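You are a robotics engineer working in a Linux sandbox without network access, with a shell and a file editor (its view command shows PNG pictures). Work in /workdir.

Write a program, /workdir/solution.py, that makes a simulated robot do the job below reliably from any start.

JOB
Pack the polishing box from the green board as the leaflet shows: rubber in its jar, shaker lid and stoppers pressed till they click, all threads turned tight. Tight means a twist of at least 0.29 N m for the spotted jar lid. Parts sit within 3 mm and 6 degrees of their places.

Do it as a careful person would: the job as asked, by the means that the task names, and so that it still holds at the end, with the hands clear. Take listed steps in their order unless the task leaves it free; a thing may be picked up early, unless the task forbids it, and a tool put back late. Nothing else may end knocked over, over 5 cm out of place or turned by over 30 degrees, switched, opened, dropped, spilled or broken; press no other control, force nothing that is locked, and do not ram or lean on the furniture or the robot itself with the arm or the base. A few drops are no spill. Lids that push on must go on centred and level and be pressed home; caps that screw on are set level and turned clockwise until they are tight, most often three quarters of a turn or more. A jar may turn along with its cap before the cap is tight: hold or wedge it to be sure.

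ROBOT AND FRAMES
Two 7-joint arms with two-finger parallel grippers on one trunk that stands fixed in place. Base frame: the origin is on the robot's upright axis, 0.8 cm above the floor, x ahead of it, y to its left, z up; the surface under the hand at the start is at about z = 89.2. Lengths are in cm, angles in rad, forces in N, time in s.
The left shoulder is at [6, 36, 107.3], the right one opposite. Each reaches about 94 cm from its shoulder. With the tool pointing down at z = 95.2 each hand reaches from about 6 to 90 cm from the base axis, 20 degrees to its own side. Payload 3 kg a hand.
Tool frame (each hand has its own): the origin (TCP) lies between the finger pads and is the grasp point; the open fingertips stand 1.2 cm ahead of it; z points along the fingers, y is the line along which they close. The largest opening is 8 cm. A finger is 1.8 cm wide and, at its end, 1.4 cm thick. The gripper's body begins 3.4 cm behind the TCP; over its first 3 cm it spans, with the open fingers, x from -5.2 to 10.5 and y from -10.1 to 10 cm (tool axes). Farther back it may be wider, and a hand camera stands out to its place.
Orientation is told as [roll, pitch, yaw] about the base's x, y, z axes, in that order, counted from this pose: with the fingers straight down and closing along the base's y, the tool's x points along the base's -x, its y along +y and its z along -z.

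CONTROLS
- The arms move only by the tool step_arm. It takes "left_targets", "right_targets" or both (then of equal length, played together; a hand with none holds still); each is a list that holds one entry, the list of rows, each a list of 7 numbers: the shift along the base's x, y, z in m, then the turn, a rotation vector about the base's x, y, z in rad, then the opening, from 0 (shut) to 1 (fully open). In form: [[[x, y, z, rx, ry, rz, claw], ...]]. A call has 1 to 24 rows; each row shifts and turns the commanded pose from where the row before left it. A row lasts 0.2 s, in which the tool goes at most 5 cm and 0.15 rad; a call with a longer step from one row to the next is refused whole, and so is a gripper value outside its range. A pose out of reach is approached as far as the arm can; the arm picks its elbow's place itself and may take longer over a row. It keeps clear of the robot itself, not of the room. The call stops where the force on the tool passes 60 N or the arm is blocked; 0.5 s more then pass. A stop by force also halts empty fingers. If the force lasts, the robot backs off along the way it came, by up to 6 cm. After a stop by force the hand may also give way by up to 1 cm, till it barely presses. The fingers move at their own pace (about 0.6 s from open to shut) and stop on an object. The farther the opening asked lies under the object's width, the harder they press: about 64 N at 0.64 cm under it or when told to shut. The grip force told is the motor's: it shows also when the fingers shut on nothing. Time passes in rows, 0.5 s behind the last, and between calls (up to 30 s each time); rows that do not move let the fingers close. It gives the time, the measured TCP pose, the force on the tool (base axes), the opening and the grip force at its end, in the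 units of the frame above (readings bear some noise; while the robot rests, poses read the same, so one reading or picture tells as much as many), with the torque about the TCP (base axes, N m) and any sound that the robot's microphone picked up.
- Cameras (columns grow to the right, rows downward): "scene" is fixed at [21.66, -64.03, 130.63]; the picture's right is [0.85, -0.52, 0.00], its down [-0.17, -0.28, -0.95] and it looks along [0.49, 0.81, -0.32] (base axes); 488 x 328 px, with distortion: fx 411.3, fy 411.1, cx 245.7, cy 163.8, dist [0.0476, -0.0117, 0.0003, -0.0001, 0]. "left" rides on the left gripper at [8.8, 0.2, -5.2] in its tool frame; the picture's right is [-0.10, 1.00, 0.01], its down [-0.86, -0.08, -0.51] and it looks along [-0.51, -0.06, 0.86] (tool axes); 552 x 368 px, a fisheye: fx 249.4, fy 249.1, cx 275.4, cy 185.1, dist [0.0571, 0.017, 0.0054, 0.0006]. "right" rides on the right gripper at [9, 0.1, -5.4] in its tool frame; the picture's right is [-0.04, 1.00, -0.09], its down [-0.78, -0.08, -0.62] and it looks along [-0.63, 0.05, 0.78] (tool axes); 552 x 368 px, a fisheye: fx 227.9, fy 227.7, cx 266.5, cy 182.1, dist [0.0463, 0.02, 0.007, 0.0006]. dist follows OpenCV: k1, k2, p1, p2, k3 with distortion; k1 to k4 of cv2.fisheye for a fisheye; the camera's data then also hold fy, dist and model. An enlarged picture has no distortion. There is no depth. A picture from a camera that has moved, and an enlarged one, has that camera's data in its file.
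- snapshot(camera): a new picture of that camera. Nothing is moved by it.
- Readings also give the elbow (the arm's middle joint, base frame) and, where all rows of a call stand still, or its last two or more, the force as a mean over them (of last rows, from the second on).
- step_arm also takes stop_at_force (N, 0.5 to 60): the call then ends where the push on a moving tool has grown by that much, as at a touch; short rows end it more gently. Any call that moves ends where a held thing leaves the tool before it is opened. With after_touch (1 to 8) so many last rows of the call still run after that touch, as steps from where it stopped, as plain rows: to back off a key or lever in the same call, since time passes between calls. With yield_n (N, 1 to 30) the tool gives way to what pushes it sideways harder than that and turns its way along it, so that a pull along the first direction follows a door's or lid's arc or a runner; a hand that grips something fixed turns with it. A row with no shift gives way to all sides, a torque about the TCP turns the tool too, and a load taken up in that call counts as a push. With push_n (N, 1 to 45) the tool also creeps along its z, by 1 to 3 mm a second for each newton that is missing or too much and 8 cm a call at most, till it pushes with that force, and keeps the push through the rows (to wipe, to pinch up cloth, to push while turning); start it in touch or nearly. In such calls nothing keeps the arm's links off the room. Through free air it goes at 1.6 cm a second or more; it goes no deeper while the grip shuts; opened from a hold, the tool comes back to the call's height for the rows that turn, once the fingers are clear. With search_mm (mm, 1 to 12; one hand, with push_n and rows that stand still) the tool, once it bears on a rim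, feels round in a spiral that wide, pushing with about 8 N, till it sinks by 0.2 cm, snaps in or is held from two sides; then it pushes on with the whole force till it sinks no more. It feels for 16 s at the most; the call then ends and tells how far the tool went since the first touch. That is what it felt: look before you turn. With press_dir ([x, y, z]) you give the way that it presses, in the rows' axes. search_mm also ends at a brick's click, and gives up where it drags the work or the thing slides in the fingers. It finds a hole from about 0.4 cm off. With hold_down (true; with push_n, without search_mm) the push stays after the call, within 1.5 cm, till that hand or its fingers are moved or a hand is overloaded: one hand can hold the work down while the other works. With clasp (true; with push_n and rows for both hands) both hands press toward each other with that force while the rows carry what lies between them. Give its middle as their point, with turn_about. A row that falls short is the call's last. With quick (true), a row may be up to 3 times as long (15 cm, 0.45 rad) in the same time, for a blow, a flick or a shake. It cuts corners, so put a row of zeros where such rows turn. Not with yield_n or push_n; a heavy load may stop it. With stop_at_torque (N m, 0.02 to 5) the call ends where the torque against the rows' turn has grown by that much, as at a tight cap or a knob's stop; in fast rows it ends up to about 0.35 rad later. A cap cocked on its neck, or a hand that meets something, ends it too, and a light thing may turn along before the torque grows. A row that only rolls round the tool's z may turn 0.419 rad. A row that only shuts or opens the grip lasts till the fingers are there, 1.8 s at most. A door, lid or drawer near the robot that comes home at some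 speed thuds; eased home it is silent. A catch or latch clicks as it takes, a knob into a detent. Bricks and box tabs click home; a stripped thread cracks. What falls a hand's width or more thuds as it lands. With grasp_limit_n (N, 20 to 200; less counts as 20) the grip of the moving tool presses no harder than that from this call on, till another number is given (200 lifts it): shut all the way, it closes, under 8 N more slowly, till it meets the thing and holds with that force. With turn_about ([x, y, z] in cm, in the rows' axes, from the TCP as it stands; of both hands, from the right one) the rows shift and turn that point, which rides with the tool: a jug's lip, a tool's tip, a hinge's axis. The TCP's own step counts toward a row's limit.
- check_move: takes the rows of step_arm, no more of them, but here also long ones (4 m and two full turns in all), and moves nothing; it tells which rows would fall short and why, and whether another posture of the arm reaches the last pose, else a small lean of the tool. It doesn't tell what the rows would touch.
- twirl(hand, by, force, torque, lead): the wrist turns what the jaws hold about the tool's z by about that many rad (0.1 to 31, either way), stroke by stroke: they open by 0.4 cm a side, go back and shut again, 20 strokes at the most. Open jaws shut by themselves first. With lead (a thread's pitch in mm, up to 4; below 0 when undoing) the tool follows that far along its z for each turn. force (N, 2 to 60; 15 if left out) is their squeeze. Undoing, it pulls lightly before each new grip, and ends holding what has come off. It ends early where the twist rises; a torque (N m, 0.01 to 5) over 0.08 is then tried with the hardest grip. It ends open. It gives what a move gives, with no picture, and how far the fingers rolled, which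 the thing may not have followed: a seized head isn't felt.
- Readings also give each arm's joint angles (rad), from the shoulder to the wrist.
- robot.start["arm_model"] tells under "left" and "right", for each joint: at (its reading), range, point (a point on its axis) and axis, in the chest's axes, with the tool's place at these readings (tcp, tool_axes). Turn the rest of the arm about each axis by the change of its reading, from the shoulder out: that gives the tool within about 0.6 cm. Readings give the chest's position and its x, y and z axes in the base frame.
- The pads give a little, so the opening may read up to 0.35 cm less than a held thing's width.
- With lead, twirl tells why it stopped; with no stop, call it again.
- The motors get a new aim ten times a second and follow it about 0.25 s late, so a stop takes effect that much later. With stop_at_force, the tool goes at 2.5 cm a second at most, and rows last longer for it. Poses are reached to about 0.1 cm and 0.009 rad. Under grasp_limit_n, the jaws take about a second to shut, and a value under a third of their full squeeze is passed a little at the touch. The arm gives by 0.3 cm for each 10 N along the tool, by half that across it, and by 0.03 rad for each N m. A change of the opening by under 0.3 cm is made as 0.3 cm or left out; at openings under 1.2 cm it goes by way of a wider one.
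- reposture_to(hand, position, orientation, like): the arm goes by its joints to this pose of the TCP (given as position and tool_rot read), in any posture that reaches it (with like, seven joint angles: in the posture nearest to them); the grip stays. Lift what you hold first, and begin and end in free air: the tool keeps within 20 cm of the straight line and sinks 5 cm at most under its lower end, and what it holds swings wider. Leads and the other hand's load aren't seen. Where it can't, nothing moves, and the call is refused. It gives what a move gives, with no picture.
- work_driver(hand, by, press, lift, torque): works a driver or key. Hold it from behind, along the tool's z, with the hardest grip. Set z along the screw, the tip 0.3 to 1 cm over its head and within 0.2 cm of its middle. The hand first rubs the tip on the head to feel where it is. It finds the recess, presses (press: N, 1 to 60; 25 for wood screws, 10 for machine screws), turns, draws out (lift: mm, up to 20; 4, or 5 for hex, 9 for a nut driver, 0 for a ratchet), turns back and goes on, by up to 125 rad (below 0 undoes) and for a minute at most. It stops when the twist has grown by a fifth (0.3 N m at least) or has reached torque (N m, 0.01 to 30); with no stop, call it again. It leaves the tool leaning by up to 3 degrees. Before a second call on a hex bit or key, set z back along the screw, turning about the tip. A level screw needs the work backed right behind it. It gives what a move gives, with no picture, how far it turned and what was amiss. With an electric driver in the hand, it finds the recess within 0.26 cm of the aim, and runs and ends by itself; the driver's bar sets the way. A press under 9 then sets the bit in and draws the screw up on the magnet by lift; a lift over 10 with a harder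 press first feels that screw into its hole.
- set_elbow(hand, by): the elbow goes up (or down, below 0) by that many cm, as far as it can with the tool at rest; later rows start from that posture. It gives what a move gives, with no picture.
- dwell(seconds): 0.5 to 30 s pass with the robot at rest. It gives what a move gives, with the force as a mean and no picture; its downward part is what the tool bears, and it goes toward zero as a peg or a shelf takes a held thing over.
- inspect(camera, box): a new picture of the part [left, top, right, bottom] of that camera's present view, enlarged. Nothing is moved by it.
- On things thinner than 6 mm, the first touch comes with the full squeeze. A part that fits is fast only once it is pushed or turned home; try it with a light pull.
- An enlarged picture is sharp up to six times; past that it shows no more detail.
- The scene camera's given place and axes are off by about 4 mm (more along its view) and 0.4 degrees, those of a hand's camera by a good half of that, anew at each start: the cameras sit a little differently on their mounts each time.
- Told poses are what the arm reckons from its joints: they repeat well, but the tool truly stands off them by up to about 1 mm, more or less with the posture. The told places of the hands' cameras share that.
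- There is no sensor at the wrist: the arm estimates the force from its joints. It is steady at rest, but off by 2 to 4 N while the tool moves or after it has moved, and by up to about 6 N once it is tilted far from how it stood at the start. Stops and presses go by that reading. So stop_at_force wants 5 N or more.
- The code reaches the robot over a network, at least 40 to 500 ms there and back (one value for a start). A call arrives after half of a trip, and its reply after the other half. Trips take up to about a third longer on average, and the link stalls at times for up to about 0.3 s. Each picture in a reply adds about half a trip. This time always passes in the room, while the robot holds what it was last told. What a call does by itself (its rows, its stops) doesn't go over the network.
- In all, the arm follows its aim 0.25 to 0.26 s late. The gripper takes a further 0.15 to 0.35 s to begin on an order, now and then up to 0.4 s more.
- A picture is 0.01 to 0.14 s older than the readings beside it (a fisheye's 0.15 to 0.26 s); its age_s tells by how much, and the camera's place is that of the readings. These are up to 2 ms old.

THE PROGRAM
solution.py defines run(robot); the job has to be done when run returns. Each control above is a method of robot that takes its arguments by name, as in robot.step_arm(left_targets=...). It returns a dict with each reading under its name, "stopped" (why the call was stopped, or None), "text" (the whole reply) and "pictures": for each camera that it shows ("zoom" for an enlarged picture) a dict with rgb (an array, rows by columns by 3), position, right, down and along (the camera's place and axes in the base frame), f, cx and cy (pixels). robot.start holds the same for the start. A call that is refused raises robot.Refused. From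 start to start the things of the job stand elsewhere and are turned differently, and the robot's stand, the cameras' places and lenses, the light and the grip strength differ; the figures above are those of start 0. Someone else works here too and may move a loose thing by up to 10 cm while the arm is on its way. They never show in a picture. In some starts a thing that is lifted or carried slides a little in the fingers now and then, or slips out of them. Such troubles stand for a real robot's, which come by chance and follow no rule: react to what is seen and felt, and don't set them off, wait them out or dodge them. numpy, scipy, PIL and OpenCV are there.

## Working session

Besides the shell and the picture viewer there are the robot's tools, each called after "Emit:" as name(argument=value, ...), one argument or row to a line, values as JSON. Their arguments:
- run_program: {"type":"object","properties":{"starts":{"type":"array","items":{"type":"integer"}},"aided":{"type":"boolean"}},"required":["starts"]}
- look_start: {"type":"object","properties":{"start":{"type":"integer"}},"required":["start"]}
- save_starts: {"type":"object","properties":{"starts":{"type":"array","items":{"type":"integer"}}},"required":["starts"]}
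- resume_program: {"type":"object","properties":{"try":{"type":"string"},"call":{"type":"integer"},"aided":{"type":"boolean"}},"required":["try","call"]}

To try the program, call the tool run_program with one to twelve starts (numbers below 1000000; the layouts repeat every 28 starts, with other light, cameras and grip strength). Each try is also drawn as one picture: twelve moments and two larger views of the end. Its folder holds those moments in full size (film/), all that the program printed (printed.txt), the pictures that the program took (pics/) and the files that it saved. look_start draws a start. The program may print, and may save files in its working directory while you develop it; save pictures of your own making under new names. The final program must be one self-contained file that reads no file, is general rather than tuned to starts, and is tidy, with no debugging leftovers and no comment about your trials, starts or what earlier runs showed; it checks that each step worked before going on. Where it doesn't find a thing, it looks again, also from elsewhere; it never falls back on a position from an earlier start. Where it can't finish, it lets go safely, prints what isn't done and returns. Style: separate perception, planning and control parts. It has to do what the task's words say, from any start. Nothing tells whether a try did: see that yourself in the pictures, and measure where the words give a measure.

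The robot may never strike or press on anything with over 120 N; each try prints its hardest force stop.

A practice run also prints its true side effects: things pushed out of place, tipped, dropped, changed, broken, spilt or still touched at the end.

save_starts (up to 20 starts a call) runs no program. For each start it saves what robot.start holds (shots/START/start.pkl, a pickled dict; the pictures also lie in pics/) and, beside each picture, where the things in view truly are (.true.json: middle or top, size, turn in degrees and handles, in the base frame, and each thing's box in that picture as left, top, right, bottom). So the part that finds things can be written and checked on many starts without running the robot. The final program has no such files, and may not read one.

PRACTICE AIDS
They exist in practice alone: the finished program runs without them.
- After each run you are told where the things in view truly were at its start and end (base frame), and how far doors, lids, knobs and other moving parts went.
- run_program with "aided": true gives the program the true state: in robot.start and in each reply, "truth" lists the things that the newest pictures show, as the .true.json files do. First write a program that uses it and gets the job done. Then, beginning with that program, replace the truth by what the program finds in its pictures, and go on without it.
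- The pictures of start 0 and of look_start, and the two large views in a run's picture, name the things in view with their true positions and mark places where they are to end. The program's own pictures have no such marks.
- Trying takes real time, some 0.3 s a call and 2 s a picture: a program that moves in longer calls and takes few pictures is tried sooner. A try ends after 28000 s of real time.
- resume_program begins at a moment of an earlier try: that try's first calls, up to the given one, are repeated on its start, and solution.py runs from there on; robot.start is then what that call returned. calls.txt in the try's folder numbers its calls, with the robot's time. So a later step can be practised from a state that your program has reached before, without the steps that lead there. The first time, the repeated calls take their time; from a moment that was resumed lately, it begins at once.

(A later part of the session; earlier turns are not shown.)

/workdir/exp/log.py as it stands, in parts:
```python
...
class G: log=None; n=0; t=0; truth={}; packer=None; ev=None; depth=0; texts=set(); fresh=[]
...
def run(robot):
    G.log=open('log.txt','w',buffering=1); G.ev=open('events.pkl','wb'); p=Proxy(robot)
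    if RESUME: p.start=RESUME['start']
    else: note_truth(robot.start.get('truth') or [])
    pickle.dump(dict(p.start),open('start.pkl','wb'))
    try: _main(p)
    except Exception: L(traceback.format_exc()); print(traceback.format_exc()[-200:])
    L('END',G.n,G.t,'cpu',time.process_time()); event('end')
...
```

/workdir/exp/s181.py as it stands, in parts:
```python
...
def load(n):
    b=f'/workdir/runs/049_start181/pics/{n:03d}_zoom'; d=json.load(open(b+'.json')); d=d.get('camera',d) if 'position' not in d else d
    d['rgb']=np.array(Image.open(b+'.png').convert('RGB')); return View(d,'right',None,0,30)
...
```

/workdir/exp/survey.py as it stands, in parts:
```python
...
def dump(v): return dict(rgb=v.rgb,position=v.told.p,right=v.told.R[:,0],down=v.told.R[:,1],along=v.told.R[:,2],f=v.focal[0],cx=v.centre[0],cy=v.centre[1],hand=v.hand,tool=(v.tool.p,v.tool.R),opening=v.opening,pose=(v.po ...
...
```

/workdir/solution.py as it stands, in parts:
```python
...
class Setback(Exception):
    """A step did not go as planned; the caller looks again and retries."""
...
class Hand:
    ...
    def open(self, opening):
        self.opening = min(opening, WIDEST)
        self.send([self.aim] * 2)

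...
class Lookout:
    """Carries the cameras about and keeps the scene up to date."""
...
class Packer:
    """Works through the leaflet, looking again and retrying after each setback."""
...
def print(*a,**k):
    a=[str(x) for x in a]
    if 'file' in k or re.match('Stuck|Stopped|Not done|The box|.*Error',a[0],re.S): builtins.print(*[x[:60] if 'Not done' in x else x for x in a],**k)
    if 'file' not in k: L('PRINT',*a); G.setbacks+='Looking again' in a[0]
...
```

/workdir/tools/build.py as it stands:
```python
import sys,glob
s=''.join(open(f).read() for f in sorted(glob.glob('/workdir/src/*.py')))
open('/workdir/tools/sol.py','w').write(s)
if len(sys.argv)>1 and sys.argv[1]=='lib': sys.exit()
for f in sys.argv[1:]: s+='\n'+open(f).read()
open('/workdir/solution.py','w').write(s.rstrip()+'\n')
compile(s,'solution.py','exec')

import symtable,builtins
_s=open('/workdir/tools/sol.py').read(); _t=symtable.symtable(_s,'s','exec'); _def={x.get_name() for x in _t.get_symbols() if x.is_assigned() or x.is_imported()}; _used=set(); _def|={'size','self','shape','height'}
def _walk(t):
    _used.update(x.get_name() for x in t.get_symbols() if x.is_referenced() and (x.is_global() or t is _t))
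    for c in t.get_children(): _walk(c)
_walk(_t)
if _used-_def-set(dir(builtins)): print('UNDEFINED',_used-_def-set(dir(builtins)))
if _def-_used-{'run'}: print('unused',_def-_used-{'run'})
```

```bash
cd /workdir && cat src/72_lookout.py; cat exp/tw.py
```

```text
class Lookout:
    """Carries the cameras about and keeps the scene up to date."""

    OUTSKIRTS = [(-26, 2), (26, -2), (0, -16), (36, -20), (-36, -16), (38, 18), (-34, 20), (0, 4)]

    def __init__(self, body, scene):
        self.body, self.scene = body, scene

    def survey(self, pictures):
        """Finds the box, how the cameras sit and what lies about."""
        first = self.spot_box([View(picture) for picture in pictures.values()])
        self.feel_deck(first)
        self.take_stock([self.adjust_camera(name) for name in sorted(HANDS, key=lambda name: name != first.name)])

    def survey_again(self):
        self.follow_box()
        self.take_stock([self.view_side(name) for name in HANDS])

    def take_stock(self, areas):
        """Finds the leaflet, the loose parts and all other things afresh, from views of these areas."""
        scene, views, doubtful = self.scene, sum(areas, []), []
        scene.leaflet = find_leaflet(views, scene.leaflet) or scene.leaflet
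        for part in scene.loose:
            part.pose = None
        for part in scene.loose:
            score, pose = Finder(scene, part, views).search()
            part.pose = pose if score > FAINT else None
            doubtful += [part] * bool(score < SURE)
        for part in doubtful:
            self.locate(part)
        scene.clutter = np.vstack([find_clutter(scene, views) for views in areas])

    def spot_box(self, wide):
        """Finds the box roughly, from other places too if need be; gives the hand that saw it."""
        for name, across in ((None, 0), ("right", -10), ("left", 10), ("right", -40), ("left", 40)):
            if name:
                hand = self.body.choose(name)
                hand.go(sum(self.body.way(hand, Pose([50, across, 130], DOWN)), []), rest=2)
                wide.append(hand.wide_picture())
            guess = find_baize(wide, BOARD_HEIGHT)
            if guess:
                self.scene.place_box(guess)
                hand = self.body.choose(self.body.nearest(guess.p))
                box = find_box(self.view_box(hand, -0.2, 33), guess)
                if box:
                    self.scene.place_box(box)
                    return hand
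        raise Setback("the box was not found")

    def feel_deck(self, hand):
        """Finds the box's height by touching its deck."""
        box = self.scene.box
        spot = box.apply([-2 * hand.model.side, 0, DECK + TIP + 2])
        hover = Pose(spot, tool_axes(0 * Z, heading_of(spot - hand.model.shoulder)))
        hand.go(sum(self.body.way(hand, hover), []), rest=1)
        if hand.feel(-4 * Z, 1.2, 2, 2.8) < 0.3:
            raise Setback("the deck of the box was not felt")
        self.scene.place_box(Pose([*box.p[:2], hand.pose.p[2] - TIP - DECK], box.R))

    def adjust_camera(self, name):
        """Finds how this hand's camera sits and how it tints things; gives its views of its side of the board."""
        hand = self.body.choose(name)
        of_box = [self.view_box(hand, *angle) for angle in ((1.1, 33), (-0.2, 26), (-1.5, 30), (-2.8, 34))]
        views = self.view_side(name)
        hand.lens_offset, box = calibrate(of_box + views, self.scene.box)
        self.scene.place_box(box)
        hand.gains = white_balance(of_box + views, self.scene.leaflet) / exposure(of_box + views, self.scene.board)
        for view in views:
            view.pose, view.gains = view.told * hand.lens_offset, hand.gains
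        return views

    def view_side(self, name):
        side = self.body.arms[name].side
        return self.view_area(self.scene.board.apply([-26 * side, 2 * side, 0]), name)

    def view_box(self, hand, spin, distance):
        middle = self.scene.box.apply(DECK * Z)
        heading = heading_of(middle - hand.model.shoulder)
        axes = tool_axes(-0.15 * level(heading + np.pi / 2), heading + hand.model.side * spin)
        return self.body.look(hand, middle, 14, distance, axes @ GAZE, axes)

    def follow_box(self):
        """Finds box, board and leaflet anew after they may have been pushed."""
        scene, hand = self.scene, self.body.working
        for spin in (-0.2, 1.1, -1.5):
            box = track_frame(scene, scene.box, box_edges(scene, 0.15), self.view_box(hand, spin, 33))
            wide = hand.picture(scene.board.p, 34)
            board = track_frame(scene, scene.board, board_edges(0.15), wide)
            if box and board:
                scene.leaflet = find_leaflet([wide], scene.leaflet) or scene.leaflet
                return scene.shift(board, box)
        raise Setback("the box was lost from sight")

    def view_area(self, middle, name=None, radius=23, distance=42):
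        """Three views of an area from different directions."""
        hand = self.body.choose(name or self.body.nearest(middle))
        sights = np.array([[0, 0, -1], [0.42, 0.25, -1], [-0.2, 0.5, -1]]) * [hand.model.side, 1, 1]
        return [self.body.look(hand, middle, radius, distance, self.scene.board.R @ sight) for sight in sights]

    def examine(self, part, place):
        """Looks for the part closely at this place; gives the best match and its pose."""
        return Finder(self.scene, part, self.view_area(place, None, 13, 30)).search()

    def sightings(self, part):
        """Close looks for the part: where it was last, round there, then all over the table."""
        last = [] if part.pose is None else [np.r_[part.pose.p[:2], self.scene.ground(part.pose.p[None]) + 1]]
        yield from (self.examine(part, place) for place in last)
        for middle in last + [self.scene.board.apply([*place, 0]) for place in self.OUTSKIRTS]:
            score, pose = Finder(self.scene, part, self.view_area(middle)).search()
            if score > FAINT:
                yield self.examine(part, pose.p)

    def locate(self, part):
        """Finds the part anew: at the first sighting that is likely enough after its mishaps, else at the best one."""
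        best = FAINT, None
        for sighting in self.sightings(part):
            best = max(best, sighting, key=lambda pair: pair[0])
            if best[0] > min(LIKELY + 0.07 * len(part.mishaps), SURE):
                break
        if best[1] is None:
            raise Setback(f"the {part.kind.name} was not found")
        self.scene.place_part(part, best[1])

    def confirm(self, part, depth):
        """Checks by eye that a part that was felt to go into its seat, by depth, is there; else finds where it is."""
        hand = self.body.working
        if Finder(self.scene, part, [hand.picture(part.pose.p, 8)], True).shows_down(depth):
            return
        views = self.view_area(part.pose.p, hand.name, 13, 30)
        if not Finder(self.scene, part, views, True).shows_down(depth):
            score, pose = Finder(self.scene, part, views).search()
            part.pose = pose if score > LIKELY else part.pose

    def review(self):
        """Looks the box over; a part that has left its place counts as not packed."""
        scene = self.scene
        views = self.view_area(scene.box.apply(DECK * Z), self.body.working.name, 17, 36)
        covered = [RUBBER] + [step.host for step in scene.done]
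        for part, step in [(part, part.packed) for part in scene.parts if part.packed and part.kind not in covered]:
            if not Finder(scene, part, views, True).shows_down(2 * step.depth, FAINT):
                part.packed = None
                self.locate(part)
                part.packed = step if scene.is_seated(step, part.pose) else None
from ev import *
import re
for d in runs(*sys.argv[1:]):
    try: txt=open(f'runs/{d}/log.txt').read()
    except OSError: continue
    hov=None
    for e in events(d):
        T=e['truth']
        if 'jar' in T and 'spotted jar lid' in T:
            j,l=T['jar'],T['spotted jar lid']
            if norm(np.subtract(l['centre'],j['centre'])[:2])<.8 and l['centre'][2]-j['centre'][2]>4: hov=l['yaw']-j['yaw']
    if hov is None: continue
    for m in re.finditer(r"Mz (\S+) w [^\n]*\n *< take_lid grip (\S+)\n((?:(?!take_lid).)*?)< wedge BOX (\S+) \[([^\]]*)\].*?Mz (\S+) w [^\n]*\n[^\n]*\n *< tighten (\S+) \[[^\]]*\] rel (\S+)\n *BOX (\[[^\]]*\])",txt,re.S):
        b=float(m[1]); tw=eval(m[9])
        print(d[:3]+'_'+d[9:],'g%.0f'%float(m[2]),'t'+m[4].lstrip('-'),'b',int(100*b),'a',int(100*float(m[6])),'w',int(100*eval(m[5])[2]),'->',int((hov-float(m[8]))%360),'|',*[int(100*x) for x in tw])
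```

```bash
cd /workdir && tail -3 solution.py && ls runs | tail -3
```

```text
    G.tw=[]; r=_ti(s,*w); L('BOX',G.tw); return r
Closer.tighten=_tig
hook(Closer,'wedge',None,lambda r,c,h,*a:f"BOX {lean(h.pose)} {r2(h.reading('moment'))} {r2(h.force,0)} {r2(h.pose.p)}")
056_start197
056_start198
056_start199
```

```bash
cd /workdir && cp bak/final_v3.py solution.py && cmp solution.py runs/056_start199/solution.py && echo "solution.py = the build of run 056" && tail -4 solution.py && cat > /tmp/end.py <<'E'
import numpy as np
# order: polish, spirit, oil, jar, shaker, brush, stick, block | stoppers polish, spirit, oil | jar lid, shaker lid, rubber
D={188:(93.4,[[66.2,25,97],[65.1,17.7,97],[64.2,11.2,97],[57.9,25.5,96.5],[56.5,18.7,95.7],[63.9,7,98.3],[59.7,7.7,95.5],[55.4,11.4,95.5],[66.2,25,102],[65.1,17.7,102],[64.2,11.2,102],[57.9,25.5,99.6],[56.5,18.7,97.8],[57.8,25.5,96.3]]),
189:(93.2,[[69.7,-6.3,96.8],[66.1,-12.6,96.8],[62.7,-18.3,96.8],[62.3,-2.6,96.3],[58.5,-8.5,95.5],[61,-22,98.1],[57.2,-19.7,95.3],[54.7,-14.8,95.3],[69.7,-6.3,101.8],[66.1,-12.6,101.8],[62.7,-18.3,101.8],[62.3,-2.6,99.4],[58.5,-8.5,97.6],[62.4,-2.5,96.1]]),
190:(93.9,[[75.1,8.3,97.5],[72.9,1.4,97.5],[70.8,-4.9,97.5],[67.1,10.3,97],[64.6,3.9,96.2],[70,-8.9,98.8],[65.8,-7.6,96],[62.2,-3.2,96],[75.1,8.3,102.5],[72.9,1.4,102.5],[70.8,-4.9,102.5],[67.1,10.3,100],[64.6,3.9,98.2],[67,10.3,96.7]]),
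191:(94.5,[[68.2,7.6,98.1],[66.2,.5,98.1],[64.7,-5.9,98.1],[59.9,9.1,97.6],[57.9,2.4,96.8],[64,-9.9,99.4],[59.8,-8.9,96.6],[55.8,-4.8,96.6],[68.2,7.6,103.1],[66.2,.5,103.1],[64.7,-5.9,103.1],[59.9,9.1,100.6],[57.9,2.4,98.8],[59.8,9,97.3]]),
192:(93.3,[[71.6,8,96.9],[70.4,.8,96.9],[69.2,-5.7,96.9],[63.5,8.8,96.4],[61.8,2.2,95.6],[69,-9.7,98.2],[64.6,-9,95.4],[60.4,-5.3,95.4],[71.6,8,101.9],[70.4,.8,101.9],[69.2,-5.7,101.9],[63.5,8.8,99.4],[61.8,2.2,97.6],[63.4,8.9,96.1]]),
193:(92.8,[[77.2,7.2,96.4],[74.9,.2,96.4],[72.9,-6.1,96.4],[69,9.2,95.9],[66.5,2.6,95.1],[71.9,-10.1,97.7],[67.7,-8.8,94.9],[64.2,-4.5,94.9],[77.2,7.2,101.4],[74.9,.2,101.4],[72.9,-6.1,101.4],[69,9.2,99],[66.5,2.6,97.1],[68.9,9.3,95.6]]),
194:(93.0,[[69.8,20,96.6],[68.2,12.9,96.6],[66.7,6.5,96.6],[61.6,21.3,96.1],[59.8,14.5,95.3],[66.3,2.4,97.9],[61.9,3.3,95.1],[58,7.3,95.1],[69.8,20,101.6],[68.2,12.9,101.6],[66.7,6.5,101.6],[61.6,21.3,99.1],[59.8,14.5,97.3],[61.4,21.1,95.8]]),
195:(93.6,[[77.1,21.8,97.2],[75.7,14.5,97.2],[74.4,7.9,97.2],[68.9,22.6,96.7],[67.3,16,95.9],[74,4,98.5],[69.8,4.7,95.7],[65.7,8.6,95.7],[77.1,21.8,102.2],[75.7,14.5,102.2],[74.4,7.9,102.2],[68.9,22.6,99.7],[67.3,16,97.9],[69.1,22.7,96.4]]),
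196:(92.9,[[74.6,21.2,96.5],[72.8,14.2,96.5],[71.3,7.6,96.5],[66.5,22.7,96],[64.5,16.1,95.2],[70.8,3.8,97.8],[66.3,4.7,95],[62.5,8.8,95],[74.6,21.2,101.5],[72.8,14.2,101.5],[71.3,7.6,101.5],[66.5,22.7,99.1],[64.5,16.1,97.2],[66.4,22.6,95.8]]),
197:(92.7,[[70.6,4.6,96.3],[67.7,-2.1,96.3],[64.9,-8.3,96.3],[62.7,7.3,95.8],[59.6,1.2,95],[63.7,-12,97.7],[59.6,-10.4,94.8],[56.4,-5.7,94.8],[70.6,4.6,101.4],[67.7,-2.1,101.4],[64.9,-8.3,101.4],[62.7,7.3,98.9],[59.6,1.2,97.1],[63,7.3,95.6]]),
198:(93.1,[[69.3,6.3,96.7],[67.9,-.9,96.7],[66.4,-7.3,96.7],[61.2,7.4,96.2],[59.3,.8,95.4],[66,-11.2,98],[61.7,-10.4,95.2],[57.7,-6.4,95.2],[69.3,6.3,101.8],[67.9,-.9,101.8],[66.4,-7.3,101.8],[61.2,7.4,99.3],[59.3,.8,97.5],[61.1,7.6,96]])}
P=np.array([[-7.8,4.4],[-.5,4.4],[6.2,4.4],[-7.2,-3.8],[-.3,-4.2],[10.2,4.8],[10.2,.4],[7.2,-4.4]]); P=P[[0,1,2,3,4,5,6,7,0,1,2,3,4,3]]@[1,1j]
H=np.array([3.6,3.6,3.6,3.1,2.3,4.9,2.1,2.1,8.6,8.6,8.6,6.2,4.3,2.9])
for s,(z,E) in D.items():
    E=np.array(E,float); q=E[:,:2]@[1,1j]; a,b=P-P.mean(),q-q.mean(); r=(b*a.conj()).sum(); e=abs(b-a*r/abs(r))
    print(s,'worst xy mm: rigid parts %.1f, rubber %.1f; worst z mm %.1f'%(10*e[:-1].max(),10*e[-1],10*abs(E[:,2]-z-H).max()))
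E
python3 /tmp/end.py
```

```text
solution.py = the build of run 056
        print(f"Stopped: {setback}.")
    packer.withdraw()
    left = [step.name for step in packer.scene.pending(STEPS)]
    print("Not done: " + ", ".join(left) if left else "The box is packed.")
188 worst xy mm: rigid parts 1.5, rubber 1.1; worst z mm 1.0
189 worst xy mm: rigid parts 1.2, rubber 1.5; worst z mm 1.0
190 worst xy mm: rigid parts 0.7, rubber 1.0; worst z mm 1.0
191 worst xy mm: rigid parts 1.5, rubber 1.5; worst z mm 1.0
192 worst xy mm: rigid parts 1.0, rubber 0.6; worst z mm 1.0
193 worst xy mm: rigid parts 1.5, rubber 2.4; worst z mm 1.0
194 worst xy mm: rigid parts 1.3, rubber 2.3; worst z mm 1.0
195 worst xy mm: rigid parts 1.1, rubber 1.5; worst z mm 1.0
196 worst xy mm: rigid parts 1.5, rubber 1.0; worst z mm 0.0
197 worst xy mm: rigid parts 1.0, rubber 2.0; worst z mm 1.0
198 worst xy mm: rigid parts 1.4, rubber 1.6; worst z mm 1.0
```

```bash
cd /workdir && cat > /tmp/lim.py <<'E'
MAXSET=2
_f=Packer.finish
def _fin(k,step,part):
    _f(k,step,part)
    if step.finish=='screw': G.setbacks=99
Packer.finish=_fin
def _sa(l): raise Setback('dev stop')
Lookout.survey_again=_sa
E
cp /tmp/lim.py exp/lidonly.py; ./py tools/build.py exp/log.py exp/lidonly.py && tail -2 solution.py
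```

```text
def _sa(l): raise Setback('dev stop')
Lookout.survey_again=_sa
```

Emit:
resume_program(
  try="056_start199",
  call=0,
  aided=true,
)

```text
refused: call: 1 to 1491 in that try
```

```bash
cd /workdir && cp bak/final_v3.py solution.py && ls runs | tail -2
```

```text
056_start198
056_start199
```

Emit:
save_starts(
  starts=[199,190],
)

```text
shots/199: start.pkl, pics/000_scene.true.json, pics/000_right.true.json, pics/000_left.true.json
shots/190: start.pkl, pics/000_scene.true.json, pics/000_right.true.json, pics/000_left.true.json
```

```bash
cd /workdir && cat > tools/from1.py <<'E'
"""from1.py START [extra]: a logging build that takes up an unlogged try after its first call"""
import sys,pickle,base64,zlib,subprocess
S=pickle.load(open(f'/workdir/shots/{sys.argv[1]}/start.pkl','rb'))
open('/tmp/f1.py','w').write(f"""
S0=pickle.loads(zlib.decompress(base64.b64decode({base64.b64encode(zlib.compress(pickle.dumps(S)))!r})))
_i2=Packer.__init__
def _init2(k,robot):
    now=robot.start; robot.start=S0; _i2(k,robot); G.n=1; pickle.dump(S0,open('start.pkl','wb'))
    for h in k.body.hands.values(): h.readings.update(now); h.aim=h.pose
Packer.__init__=_init2
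""")
subprocess.run(['python3','/workdir/tools/build.py','/workdir/exp/log.py','/tmp/f1.py',*sys.argv[2:]],check=True)
E
ls shots/199 && ./py tools/from1.py 199 exp/lidonly.py && ls -la solution.py
```

```text
pics
start.pkl
-rw-r--r-- 1 agent agent 1747126 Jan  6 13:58 solution.py
```

Emit:
resume_program(
  try="056_start199",
  call=1,
  aided=true,
)

```text
start 199: the program ran to its end; ended at 489 s after 261 calls; force stops 0; side effects: none; picture: runs/058_start199/film.png
truly, at the start (base frame, cm): stone polish bottle middle [66.4, -21.8, 96.8], turned -93.0 degrees; stone spirit bottle middle [65.6, -41.9, 92.7], turned -18.0 degrees; stone oil bottle middle [41.4, -16.3, 92.4], turned 70.0 degrees; small rubber jar middle [72.6, 16.2, 95.3], turned 136.0 degrees; small polishing rubber middle [76.8, 29.3, 93.5], turned 159.0 degrees; pumice shaker middle [63.2, 14.2, 94.1], turned -28.0 degrees; short polish brush middle [66.8, 23.9, 98.2], turned -63.0 degrees; shellac stick middle [59.6, -21.5, 92.6], turned 12.0 degrees; small cork block middle [60.6, -26.5, 94.1], turned 172.0 degrees; cork stopper middle [52.5, -22.9, 93.4], turned 143.0 degrees; cork stopper middle [53.7, -19.1, 93.4], turned -114.0 degrees; cork stopper middle [52.2, -28.4, 93.0], turned 47.0 degrees; spotted jar lid middle [88.8, 21.3, 92.1], turned 44.0 degrees; shaker lid middle [69.2, 31.1, 91.3], turned 178.0 degrees; fitted polishing box middle [67.8, -3.1, 94.4], turned -107.0 degrees; checked polishing rubber middle [86.1, 32.4, 93.0]
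truly, at the end (base frame, cm): stone polish bottle middle [66.4, -21.9, 96.8], turned -93.0 degrees; stone spirit bottle middle [65.6, -41.9, 92.7], turned -18.0 degrees; stone oil bottle middle [41.4, -16.3, 92.4], turned 70.0 degrees; small rubber jar middle [66.5, 5.2, 97.9], turned 72.0 degrees; small polishing rubber middle [66.6, 5.3, 97.6], turned 52.0 degrees; pumice shaker middle [63.3, 14.1, 94.1], turned -28.0 degrees; short polish brush middle [66.9, 23.9, 98.2], turned -63.0 degrees; shellac stick middle [59.7, -21.5, 92.6], turned -1.0 degrees; small cork block middle [60.7, -26.5, 94.1], turned 171.0 degrees; cork stopper middle [52.5, -23.0, 93.4], turned 142.0 degrees; cork stopper middle [53.7, -19.1, 93.4], turned -114.0 degrees; cork stopper middle [52.3, -28.4, 93.0], turned 47.0 degrees; spotted jar lid middle [66.3, 5.7, 100.9], turned 135.0 degrees; shaker lid middle [69.2, 31.1, 91.3], turned 178.0 degrees
Stuck: dev limit.
Stopped: dev stop.
Not done: shaker, shaker lid, shellac stick, cork block, pol
```

```bash
cd /workdir && cp bak/final_v3.py solution.py && d=$(ls runs | tail -1) && echo $d && grep -n -E "screw|tighten|wedge|BOX|PRINT" runs/$d/log.txt | cut -c1-220
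```

```text
058_start199
168: > screw spotted jar lid: [66.13, 5.02, 100.96] tilt 0 err [-0.07, 0.12, 0.06] true tilt 0
219:   < wedge BOX -15 [-0.13, 0.35, 0.1] [-2.0, 0.0, 24.0] [66.45, 4.89, 101.11]
231:  < tighten 0.0 [0.0, 0.0, -25.0] rel 81.0
232:  BOX []
254:   < wedge BOX -17 [-0.46, -0.38, 0.06] [2.0, 0.0, 13.0] [67.37, 4.39, 101.94]
290:  < tighten 0.61 [0.0, 0.0, -16.0] rel 63.0
291:  BOX [0.28, 0.4, 0.35, 0.35, 0.36, 0.44, 0.45, 0.36, 0.53, 0.57, 0.55, 0.51, 0.56, 0.5, 0.58, 0.67, 0.69, 0.77, 0.7, 0.35, 0.66, 0.52]
292: < screw None spotted jar lid: [66.13, 5.02, 100.96] tilt 0 err [-0.17, -0.68, 0.06] true tilt 11
297:PRINT Stuck: dev limit.
298:PRINT Stopped: dev stop.
301:PRINT Not done: shaker, shaker lid, shellac stick, cork bloc
```

```bash
cd /workdir && sed -n 168,296p runs/058_start199/log.txt | sed -E 's/rubber@[^t]*t[0-9.]+//; s/spotted jar lid/lid/' | cut -c1-230; grep -n -A14 "^JAR" src/25_kit.py | cut -c1-160
```

```text
 > screw lid: [66.13, 5.02, 100.96] tilt 0 err [-0.07, 0.12, 0.06] true tilt 0
   141 304s l24 [66.01, 4.82, 108.73] [0.16, -0.13, 0.35] F [0.0, 0.0, 0.0] Mz 0.23 w 7.51  
   142 308s l13 [65.99, 5.05, 103.54] [0.0, 0.0, 1.24] F [0.0, 0.0, 1.0] Mz 0.13 w 7.51  
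   143 309s l2 [66.13, 4.99, 103.52] [0.0, 0.0, 1.24] F [0.0, 1.0, 0.0] Mz 0.21 w 7.51  
   144 311s l7 [66.12, 4.99, 101.94] [0.0, 0.0, 1.24] F [0.0, 0.0, 1.0] Mz 0.3 w 7.51 {'stop_at_force': 6.0} 
   145 313s l3 [66.14, 4.99, 101.93] [0.0, 0.0, 1.24] F [0.0, 0.0, 1.0] Mz 0.28 w 5.48 {'grasp_limit_n': 200} 
  < take_lid grip 30.1
  146 315s l5 [66.16, 4.95, 101.86] [0.0, 0.0, 0.74] F [-2.0, 1.0, 17.0] Mz 0.35 w 5.48 {'push_n': 18} 
  147 317s l5 [66.2, 4.92, 101.82] [0.0, -0.01, 0.24] F [-3.0, 0.0, 18.0] Mz 0.14 w 5.48 {'push_n': 18} 
  148 319s l5 [66.18, 4.91, 101.79] [0.0, -0.01, -0.26] F [0.0, -2.0, 17.0] Mz 0.31 w 5.48 {'push_n': 18} 
  149 321s l5 [66.18, 4.87, 101.75] [0.0, -0.01, -0.75] F [0.0, -1.0, 18.0] Mz 0.16 w 5.48 {'push_n': 18}  lid@[66.2, 4.8, 100.7] y-23.0 t0
  150 322s l5 [66.17, 4.82, 101.7] [0.01, -0.01, -1.26] F [-2.0, -1.0, 18.0] Mz 0.13 w 5.48 {'push_n': 18} 
  151 324s l5 [66.13, 4.82, 101.67] [0.01, 0.01, -1.76] F [-2.0, 1.0, 19.0] Mz 0.1 w 5.48 {'push_n': 18} 
  152 326s l5 [66.16, 4.87, 101.66] [0.01, 0.01, -2.26] F [-3.0, 1.0, 19.0] Mz 0.18 w 5.48 {'push_n': 18} 
  153 328s l5 [66.18, 4.87, 101.61] [0.0, 0.02, -2.76] F [-1.0, -1.0, 18.0] Mz 0.12 w 5.48 {'push_n': 18} 
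  154 330s l5 [66.25, 4.89, 101.58] [0.0, 0.02, 3.03] F [-2.0, 2.0, 19.0] Mz 0.26 w 5.48 {'push_n': 18}  jar@[66.4, 4.8, 97.5] y109.0 t0 lid@[66.4, 4.8, 100.6] y-166.0 t0 SW23 ez131 q[-0.1, 0.5, 0.7, 1.6, -0.4, 1.1, -2.5]
  155 332s l5 [66.28, 4.94, 101.58] [-0.01, 0.03, 2.53] F [-1.0, 3.0, 20.0] Mz 0.32 w 5.48 {'push_n': 18}  SW26 ez131 q[-0.2, 0.6, 0.8, 1.6, -0.5, 1.1, -3.0]
  156 333s l2 [66.26, 4.95, 101.6] [-0.01, 0.03, 2.52] F [3.0, -1.0, 11.0] Mz 0.18 w 5.48   SW26 ez131 q[-0.2, 0.6, 0.8, 1.6, -0.5, 1.1, -3.0]
  157 334s l2 [66.25, 4.97, 101.6] [-0.01, 0.02, 2.52] F [2.0, -2.0, 7.0] Mz 0.18 w 5.48   SW26 ez131 q[-0.2, 0.6, 0.8, 1.6, -0.5, 1.1, -3.0]
  158 336s l2 [66.26, 4.96, 101.6] [-0.01, 0.02, 2.52] F [0.0, 0.0, 1.0] Mz 0.16 w 7.36   jar@[66.2, 5.0, 97.5] y79.0 t0 lid@[66.2, 5.0, 100.6] y160.0 t0 SW26 ez131 q[-0.2, 0.6, 0.8, 1.6, -0.5, 1.1, -3.0]
  159 338s l4 [66.17, 5.07, 103.62] [-0.01, 0.02, 2.52] F [0.0, 1.0, 0.0] Mz 0.08 w 7.36   SW25 ez131 q[-0.2, 0.6, 0.8, 1.6, -0.4, 1.2, -3.0]
    161 344s l24 [66.19, 5.08, 107.55] [0.01, -0.01, -1.64] F [0.0, 0.0, 0.0] Mz -0.02 w 7.36  
    162 350s l24 [66.2, 5.1, 107.54] [0.0, -0.01, 0.67] F [1.0, 1.0, 0.0] Mz 0.02 w 7.36  
    163 352s l9 [66.15, 5.11, 103.62] [-0.01, 0.0, 1.24] F [0.0, 0.0, 0.0] Mz 0.23 w 7.36  
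    164 354s l2 [66.17, 5.0, 103.48] [0.0, -0.01, 1.23] F [0.0, 0.0, 1.0] Mz 0.22 w 7.36  
    165 356s l7 [66.15, 5.05, 101.9] [0.0, -0.01, 1.23] F [0.0, 0.0, 1.0] Mz 0.12 w 7.36 {'stop_at_force': 6.0} 
    166 358s l3 [66.14, 5.05, 101.91] [0.0, -0.01, 1.23] F [0.0, 0.0, 2.0] Mz 0.13 w 5.51 {'grasp_limit_n': 200} 
   < take_lid grip 29.5
    167 359s l2 [66.15, 5.05, 101.91] [0.0, -0.01, 1.23] F [-2.0, 2.0, 13.0] Mz 0.13 w 5.51  
    168 360s l2 [66.14, 5.05, 101.91] [0.0, -0.01, 1.23] F [0.0, 2.0, 19.0] Mz 0.12 w 5.51  
    169 361s l2 [66.16, 5.05, 101.9] [0.0, -0.01, 1.23] F [-2.0, 2.0, 22.0] Mz 0.13 w 5.51  
    170 362s l2 [66.14, 5.05, 101.9] [-0.01, -0.01, 1.23] F [0.0, 0.0, 23.0] Mz 0.15 w 5.51  
    171 364s l2 [66.19, 5.04, 101.9] [0.01, 0.0, 1.23] F [-2.0, 2.0, 25.0] Mz 0.14 w 5.51  
    172 365s l2 [66.31, 5.01, 101.94] [0.02, -0.01, 1.23] F [-3.0, 2.0, 23.0] Mz 0.05 w 5.51  
    173 366s l2 [66.28, 5.03, 101.92] [0.02, 0.0, 1.23] F [-2.0, 1.0, 23.0] Mz 0.05 w 5.51  
    174 367s l2 [66.4, 4.95, 101.94] [0.04, -0.01, 1.23] F [-1.0, 1.0, 25.0] Mz 0.21 w 5.51   jar@[66.3, 4.9, 97.6] y79.0 t2 lid@[66.4, 4.9, 100.6] y160.0 t2
    175 369s l2 [66.62, 4.83, 101.99] [0.07, -0.02, 1.24] F [-1.0, 0.0, 25.0] Mz 0.02 w 5.51    lid@[66.6, 4.8, 100.7] y161.0 t4
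    176 370s l2 [66.45, 4.92, 101.72] [0.11, -0.02, 1.23] F [-5.0, 2.0, 22.0] Mz 0.15 w 5.55    lid@[66.4, 4.9, 100.6] y160.0 t2
    177 371s l2 [66.35, 4.95, 101.64] [0.11, -0.02, 1.23] F [-3.0, 2.0, 22.0] Mz 0.1 w 5.55  
    178 372s l2 [66.33, 4.97, 101.62] [0.11, -0.02, 1.23] F [-1.0, 1.0, 22.0] Mz 0.07 w 5.55  
    179 374s l2 [66.37, 4.95, 101.58] [0.13, -0.02, 1.23] F [-2.0, 0.0, 22.0] Mz -0.09 w 5.59  
    180 375s l2 [66.35, 4.95, 101.57] [0.13, -0.03, 1.23] F [-1.0, 1.0, 23.0] Mz -0.08 w 5.59  
    181 376s l2 [66.37, 4.95, 101.43] [0.16, -0.03, 1.23] F [-2.0, 2.0, 23.0] Mz -0.03 w 5.59  
    182 377s l2 [66.4, 4.9, 101.36] [0.19, -0.03, 1.23] F [-5.0, 4.0, 21.0] Mz 0.01 w 5.62  
    183 379s l2 [66.37, 4.92, 101.34] [0.19, -0.03, 1.23] F [0.0, 1.0, 22.0] Mz -0.04 w 5.62  
    184 380s l2 [66.42, 4.9, 101.29] [0.21, -0.04, 1.23] F [-2.0, 0.0, 21.0] Mz -0.01 w 5.62  
    185 381s l2 [66.42, 4.9, 101.29] [0.21, -0.04, 1.23] F [-2.0, 0.0, 23.0] Mz -0.05 w 5.62  
    186 382s l2 [66.45, 4.89, 101.22] [0.24, -0.04, 1.23] F [-4.0, 3.0, 24.0] Mz 0.01 w 5.62  
    187 384s l2 [66.43, 4.9, 101.2] [0.24, -0.04, 1.23] F [-1.0, 0.0, 24.0] Mz 0.02 w 5.62  
    188 385s l2 [66.46, 4.89, 101.12] [0.27, -0.04, 1.23] F [-3.0, 2.0, 22.0] Mz 0.1 w 5.62  
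    189 386s l2 [66.45, 4.89, 101.11] [0.27, -0.04, 1.23] F [-2.0, 0.0, 24.0] Mz 0.1 w 5.62  
   < wedge BOX -15 [-0.13, 0.35, 0.1] [-2.0, 0.0, 24.0] [66.45, 4.89, 101.11]
   190 387s l2 [65.95, 5.08, 101.25] [0.19, -0.03, 1.23] F [-1.0, -1.0, 25.0] Mz 0.1 w 5.62   jar@[66.1, 5.0, 97.7] y79.0 t4 lid@[65.9, 5.1, 100.7] y161.0 t4
   191 388s l2 [65.94, 5.08, 101.26] [0.18, -0.03, 1.23] F [0.0, -1.0, 20.0] Mz 0.08 w 5.62  
   192 390s l2 [65.57, 5.31, 101.36] [0.1, -0.01, 1.24] F [4.0, -1.0, 22.0] Mz 0.3 w 5.62   jar@[66.0, 5.0, 97.8] y79.0 t9  lid@[65.5, 5.3, 100.8] y161.0 t10
   193 391s l2 [65.58, 5.31, 101.36] [0.1, -0.01, 1.24] F [1.0, -1.0, 20.0] Mz 0.31 w 5.62  
   194 392s l2 [65.23, 5.5, 101.54] [0.03, 0.0, 1.24] F [4.0, -2.0, 23.0] Mz 0.22 w 5.59   jar@[65.8, 5.2, 97.9] y80.0 t12  lid@[65.2, 5.4, 100.9] y161.0 t12 fitted polishing box@[67.7, -3.0, 94.7] y-107.0 t2
   195 393s l2 [65.36, 5.49, 101.48] [0.03, 0.0, 1.24] F [2.0, -2.0, 20.0] Mz 0.32 w 5.59   lid@[65.4, 5.4, 100.9] y161.0 t12 fitted polishing box@[67.8, -3.0, 94.5] y-107.0 t1
   196 395s l2 [65.37, 5.49, 101.48] [0.03, 0.0, 1.24] F [2.0, -1.0, 13.0] Mz 0.32 w 5.59  
   197 396s l2 [65.38, 5.48, 101.48] [0.03, 0.0, 1.24] F [1.0, 0.0, 10.0] Mz 0.33 w 5.59  
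   198 397s l2 [65.4, 5.48, 101.47] [0.04, 0.0, 1.24] F [-1.0, 0.0, 7.0] Mz 0.35 w 5.59  
   199 400s l2 [65.43, 5.46, 101.53] [0.05, 0.0, 1.25] F [-1.0, 0.0, 0.0] Mz 0.09 w 7.4  
   200 401s l4 [65.41, 5.6, 103.51] [0.01, 0.0, 1.24] F [0.0, 1.0, 0.0] Mz 0.13 w 7.4  
  < tighten 0.0 [0.0, 0.0, -25.0] rel 81.0
  BOX []
    202 404s l8 [66.15, 4.99, 103.54] [0.0, 0.0, 1.24] F [0.0, 1.0, 0.0] Mz 0.32 w 7.4  
    203 406s l7 [66.09, 4.98, 101.93] [0.0, 0.0, 1.24] F [0.0, 0.0, 1.0] Mz 0.22 w 7.4 {'stop_at_force': 6.0} 
    204 409s l3 [66.09, 4.98, 101.97] [0.0, 0.0, 1.24] F [0.0, 0.0, 3.0] Mz 0.23 w 5.51 {'grasp_limit_n': 200}  jar@[66.2, 5.0, 97.5] y82.0 t0  lid@[66.2, 5.0, 100.6] y163.0 t0
   < take_lid grip 30.5
    205 410s l2 [66.1, 4.98, 101.97] [0.0, 0.0, 1.24] F [-1.0, 1.0, 10.0] Mz 0.22 w 5.51  
    206 411s l2 [66.09, 4.98, 101.97] [0.0, 0.0, 1.24] F [-1.0, 0.0, 13.0] Mz 0.26 w 5.51  
    207 412s l2 [66.2, 4.92, 101.98] [0.01, 0.0, 1.24] F [-3.0, 1.0, 12.0] Mz 0.25 w 5.51  
    208 414s l2 [66.13, 4.98, 101.98] [0.01, -0.01, 1.24] F [0.0, 0.0, 14.0] Mz 0.16 w 5.51  
    209 415s l2 [66.26, 4.92, 101.98] [0.02, -0.01, 1.24] F [-2.0, 1.0, 15.0] Mz 0.14 w 5.51  
    210 416s l2 [66.45, 4.82, 102.03] [0.05, -0.01, 1.24] F [-1.0, 2.0, 14.0] Mz 0.14 w 5.51   jar@[66.3, 4.9, 97.6] y82.0 t2 lid@[66.4, 4.9, 100.7] y163.0 t3
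    211 417s l2 [66.6, 4.76, 102.06] [0.08, -0.02, 1.24] F [0.0, 2.0, 14.0] Mz 0.06 w 5.51    lid@[66.6, 4.8, 100.7] y163.0 t4
    212 419s l2 [66.76, 4.65, 102.1] [0.1, -0.02, 1.24] F [1.0, 1.0, 14.0] Mz -0.06 w 5.51   jar@[66.5, 4.8, 97.7] y82.0 t5
    213 420s l2 [66.87, 4.62, 102.11] [0.12, -0.02, 1.24] F [0.0, 1.0, 15.0] Mz 0.02 w 5.51   lid@[66.8, 4.7, 100.8] y163.0 t6
    214 421s l2 [67.01, 4.53, 102.14] [0.15, -0.03, 1.24] F [1.0, 0.0, 15.0] Mz 0.13 w 5.51   jar@[66.5, 4.8, 97.8] y82.0 t8 
    215 422s l2 [67.12, 4.52, 102.14] [0.17, -0.03, 1.23] F [2.0, 0.0, 15.0] Mz 0.14 w 5.51   lid@[67.0, 4.6, 100.8] y163.0 t9
    216 424s l2 [67.23, 4.48, 102.17] [0.2, -0.04, 1.24] F [1.0, 0.0, 16.0] Mz 0.12 w 5.51  
    217 425s l2 [67.31, 4.45, 102.11] [0.23, -0.04, 1.24] F [0.0, 0.0, 15.0] Mz 0.02 w 5.51   jar@[66.6, 4.8, 97.8] y82.0 t11 
    218 426s l2 [67.31, 4.44, 102.06] [0.25, -0.04, 1.24] F [-2.0, 1.0, 17.0] Mz 0.01 w 5.51  
    219 427s l2 [67.4, 4.38, 102.01] [0.27, -0.05, 1.23] F [-9.0, 4.0, 16.0] Mz 0.07 w 5.51   lid@[67.2, 4.6, 100.9] y164.0 t12
    220 428s l2 [67.39, 4.41, 102.01] [0.27, -0.05, 1.24] F [2.0, -1.0, 14.0] Mz 0.16 w 5.51  
    221 430s l2 [67.37, 4.39, 101.94] [0.3, -0.06, 1.23] F [2.0, 0.0, 13.0] Mz 0.06 w 5.51  
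   < wedge BOX -17 [-0.46, -0.38, 0.06] [2.0, 0.0, 13.0] [67.37, 4.39, 101.94]
   222 431s l2 [67.35, 4.43, 101.9] [0.31, -0.04, 1.2] F [0.0, -1.0, 14.0] Mz 0.29 w 5.55  
   223 432s l2 [67.35, 4.44, 101.87] [0.31, -0.03, 1.16] F [-1.0, 1.0, 13.0] Mz 0.41 w 5.55  
   224 433s l2 [67.31, 4.45, 101.85] [0.31, -0.02, 1.13] F [-1.0, 1.0, 13.0] Mz 0.36 w 5.55   lid@[67.1, 4.8, 100.9] y160.0 t11
   225 435s l2 [67.24, 4.42, 101.83] [0.31, -0.01, 1.09] F [0.0, 1.0, 13.0] Mz 0.34 w 5.55  
   226 436s l2 [67.19, 4.38, 101.82] [0.32, 0.01, 1.05] F [-2.0, 0.0, 13.0] Mz 0.36 w 5.51  
   227 437s l2 [67.15, 4.42, 101.79] [0.31, 0.02, 1.01] F [-5.0, 3.0, 14.0] Mz 0.49 w 5.51   
   228 438s l2 [67.13, 4.41, 101.78] [0.32, 0.03, 0.97] F [-6.0, 3.0, 14.0] Mz 0.49 w 5.51  
   229 440s l2 [67.12, 4.42, 101.78] [0.31, 0.04, 0.94] F [-6.0, 3.0, 14.0] Mz 0.44 w 5.51  
   230 441s l2 [67.09, 4.41, 101.78] [0.31, 0.05, 0.9] F [-5.0, 3.0, 12.0] Mz 0.58 w 5.51  
   231 442s l2 [67.07, 4.44, 101.77] [0.31, 0.07, 0.87] F [-7.0, 3.0, 13.0] Mz 0.64 w 5.51  
   232 443s l2 [67.05, 4.46, 101.76] [0.31, 0.08, 0.83] F [-9.0, 4.0, 13.0] Mz 0.6 w 5.51   jar@[66.6, 5.0, 97.8] y81.0 t11 lid@[67.2, 5.0, 100.8] y149.0 t11
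   233 445s l2 [67.03, 4.5, 101.75] [0.31, 0.08, 0.79] F [-8.0, 4.0, 13.0] Mz 0.57 w 5.51  
   234 446s l2 [67.01, 4.52, 101.74] [0.31, 0.1, 0.75] F [-8.0, 4.0, 13.0] Mz 0.61 w 5.51  
   235 447s l2 [66.99, 4.54, 101.73] [0.3, 0.11, 0.71] F [-8.0, 5.0, 13.0] Mz 0.5 w 5.51  
   236 449s l2 [66.98, 4.55, 101.72] [0.3, 0.12, 0.67] F [-10.0, 7.0, 12.0] Mz 0.63 w 5.51  
   237 450s l2 [66.97, 4.56, 101.7] [0.29, 0.13, 0.64] F [-9.0, 7.0, 13.0] Mz 0.7 w 5.55  
   238 451s l2 [67.02, 4.57, 101.67] [0.29, 0.14, 0.6] F [-8.0, 6.0, 12.0] Mz 0.72 w 5.55   fitted polishing box@[67.9, -3.1, 94.4] y-107.0 t0
   239 452s l2 [67.04, 4.64, 101.66] [0.28, 0.15, 0.56] F [-8.0, 6.0, 11.0] Mz 0.8 w 5.59  
   240 454s l2 [67.04, 4.65, 101.65] [0.28, 0.17, 0.52] F [-8.0, 6.0, 10.0] Mz 0.72 w 5.59   jar@[66.8, 5.0, 97.8] y78.0 t10 
   241 455s l2 [67.16, 4.62, 101.63] [0.27, 0.18, 0.48] F [-5.0, 5.0, 10.0] Mz 0.37 w 5.59   jar@[67.0, 4.9, 97.8] y76.0 t10  lid@[67.5, 5.0, 100.8] y137.0 t10
   242 456s l2 [67.08, 4.62, 101.64] [0.26, 0.19, 0.44] F [-7.0, 6.0, 11.0] Mz 0.65 w 5.62   fitted polishing box@[68.1, -3.2, 94.4] y-108.0 t0
   243 457s l2 [67.01, 4.66, 101.65] [0.26, 0.2, 0.4] F [-9.0, 6.0, 12.0] Mz 0.52 w 5.62  
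   244 459s l2 [66.74, 4.85, 101.58] [0.2, 0.15, 0.38] F [-4.0, 4.0, 11.0] Mz 0.09 w 5.62   lid@[67.3, 5.2, 100.8] y136.0 t8
   245 460s l2 [66.64, 4.86, 101.58] [0.19, 0.15, 0.37] F [-2.0, 2.0, 13.0] Mz 0.14 w 5.62   
   246 461s l2 [66.58, 4.84, 101.56] [0.19, 0.15, 0.37] F [-2.0, 0.0, 15.0] Mz 0.15 w 5.62   jar@[66.9, 5.0, 97.7] y74.0 t7
   247 462s l2 [66.51, 4.82, 101.53] [0.19, 0.15, 0.37] F [-2.0, 0.0, 16.0] Mz 0.18 w 5.62  
   248 464s l2 [66.13, 5.07, 101.48] [0.13, 0.1, 0.36] F [-2.0, 1.0, 17.0] Mz 0.23 w 5.62   jar@[66.7, 5.1, 97.7] y73.0 t6  lid@[66.8, 5.4, 100.8] y135.0 t6
   249 465s l2 [65.79, 5.31, 101.5] [0.07, 0.04, 0.35] F [-2.0, 0.0, 16.0] Mz -0.02 w 5.59   jar@[66.6, 5.1, 97.8] y73.0 t9  lid@[66.5, 5.6, 100.8] y135.0 t9
   250 466s l2 [65.55, 5.47, 101.53] [0.01, -0.01, 0.35] F [6.0, -3.0, 15.0] Mz 0.14 w 5.59   lid@[66.3, 5.7, 100.8] y135.0 t11
   251 467s l2 [65.54, 5.48, 101.53] [0.01, -0.01, 0.35] F [-3.0, 1.0, 18.0] Mz 0.17 w 5.59  
   252 468s l2 [65.55, 5.47, 101.54] [0.01, -0.01, 0.35] F [-2.0, 0.0, 12.0] Mz 0.18 w 5.59  
   253 470s l2 [65.53, 5.48, 101.54] [0.01, -0.01, 0.35] F [3.0, -2.0, 8.0] Mz 0.15 w 5.59   jar@[66.5, 5.2, 97.9] y72.0 t11
   254 471s l2 [65.53, 5.48, 101.55] [0.01, 0.0, 0.35] F [1.0, -1.0, 6.0] Mz 0.12 w 5.59  
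   255 473s l2 [65.53, 5.47, 101.56] [0.01, 0.0, 0.35] F [0.0, 0.0, 0.0] Mz 0.1 w 7.4  
   256 475s l4 [65.55, 5.45, 103.63] [0.0, 0.0, 0.35] F [0.0, 0.0, 0.0] Mz -0.09 w 7.4  
  < tighten 0.61 [0.0, 0.0, -16.0] rel 63.0
  BOX [0.28, 0.4, 0.35, 0.35, 0.36, 0.44, 0.45, 0.36, 0.53, 0.57, 0.55, 0.51, 0.56, 0.5, 0.58, 0.67, 0.69, 0.77, 0.7, 0.35, 0.66, 0.52]
 < screw None lid: [66.13, 5.02, 100.96] tilt 0 err [-0.17, -0.68, 0.06] true tilt 11
  258 480s l21 [59.62, 0.02, 120.71] [0.21, -0.12, -1.06] F [0.0, 1.0, 0.0] Mz 0.16 w 0.0  
  259 inspect
  260 inspect
 < follow_box [67.94, -3.09, 91.98] true [68.1, -3.2, 94.4] board [67.86, -3.07, 91.98] true [68.0, -3.1, 92.6]
153:JAR = Kind("jar", Lathe([(0, 0), (2.9, 0, ""), (2.9, 3.6, ""), (2.5, 5.0, ""), (2.8, 5.35, ""), (2.5, 5.5, ""),
154-                         (2.5, 6.8, ""), (0, 6.8, "")]),
155-           [Band(5.0, (5.6, 6.8), (6.6, 6.9)), Band(5.8, (0.2, 3.6), (2.8,), cost=0.5), ends(6.8, 2.5, (1.9,))],
156-           look=Lathe([(2.5, 5.3), (2.82, 5.3, "red"), (2.82, 5.4, "red"), (2.5, 5.5, "red"), (2.5, 5.25, "red"),
157-                       (2.6, 5.25, "")], height=6.8))
158-RUBBER = Kind("rubber", Lathe([(0, 0), (1.5, 0, ""), (1.65, 1.0, ""), (1.38, 2.8, ""), (1.38, 5.4, ""), (0, 5.4, "")]),
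159-              [Band(2.76, (3.0, 5.4), (4.5, 4.8))],
160-              look=Lathe([(0, 0), (1.45, 0, "cloth"), (1.62, 0.3, "cloth"), (1.65, 1.2, "cloth"), (1.45, 2.4, "cloth"),
161-                          (1.0, 3.9, "cloth"), (1.55, 4.8, "frill"), (1.55, 5.1, "frill"), (0, 4.9, "frill")],
162-                         height=5.4),
163-              clarity=0.37, squeeze=25, soft=True)
164:JAR_LID = lid("spotted jar lid", 2.8, 1.4, "red", "red", "spotted", (1.1, 1.3, 1.5), 0.6)
165-SHAKER = Kind("shaker", Lathe([(0, 0), (1.57, 0, "tin"), (1.75, 0.22, ""), (1.75, 3.4, "yellow"), (1.75, 3.7, "tin"),
166-                               (1.57, 3.7, "tin"), (1.57, 4.3, "tin"), (1.5, 4.4, "tin"), (0, 4.4, "tin")]),
167-              [Band(3.5, (0, 3.7), (3.4, 3.75)), ends(4.4, 1.5, (0.3, 1.0))], squeeze=32)
168-SHAKER_LID = lid("shaker lid", 1.85, 1.1, "tin", "", "tin", (1.05, 1.25, 1.42), 0.7)
169-STICK = Kind("shellac stick", Brick((1.3, 1.3, 6.0), 0.05, "amber"),
170-             [Band(1.3, (0, 6), (5.0, 5.5, 5.9), (0.0, 0.45, 0.8), 0.65),
171-              Band(1.3, (0, 6), (3.5, 4.8, 6.0), (0.95,), 0.65),
172-              Band(6.0, (-0.65, 0.65), (0.45, 0.95), flat=0.65, frame=LENGTHWISE)], tilts=(90, 0))
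173-BLOCK = Kind("cork block", Brick((6.6, 2.6, 4.4), 0.2, "cork"),
174-             [Band(2.6, (0.2, 4.2), (3.5, 3.8, 4.1), (0.0, 2.0), 3.1),
175-              Band(6.6, (0.2, 4.2), (3.8, 4.15), (0.0, 0.3), 1.1, 0.4, Pose(-2.2 * Z, turn(np.pi / 2 * Z))),
176-              Band(4.4, (-1.1, 1.1), (0.3,), (0.0, 2.0), 3.1, 0.4, LENGTHWISE)])
177-BLOCK.rests.append(turn(np.pi / 2 * Y))
178-POLISH = bottle("polish bottle", 2.3, "brown")
```

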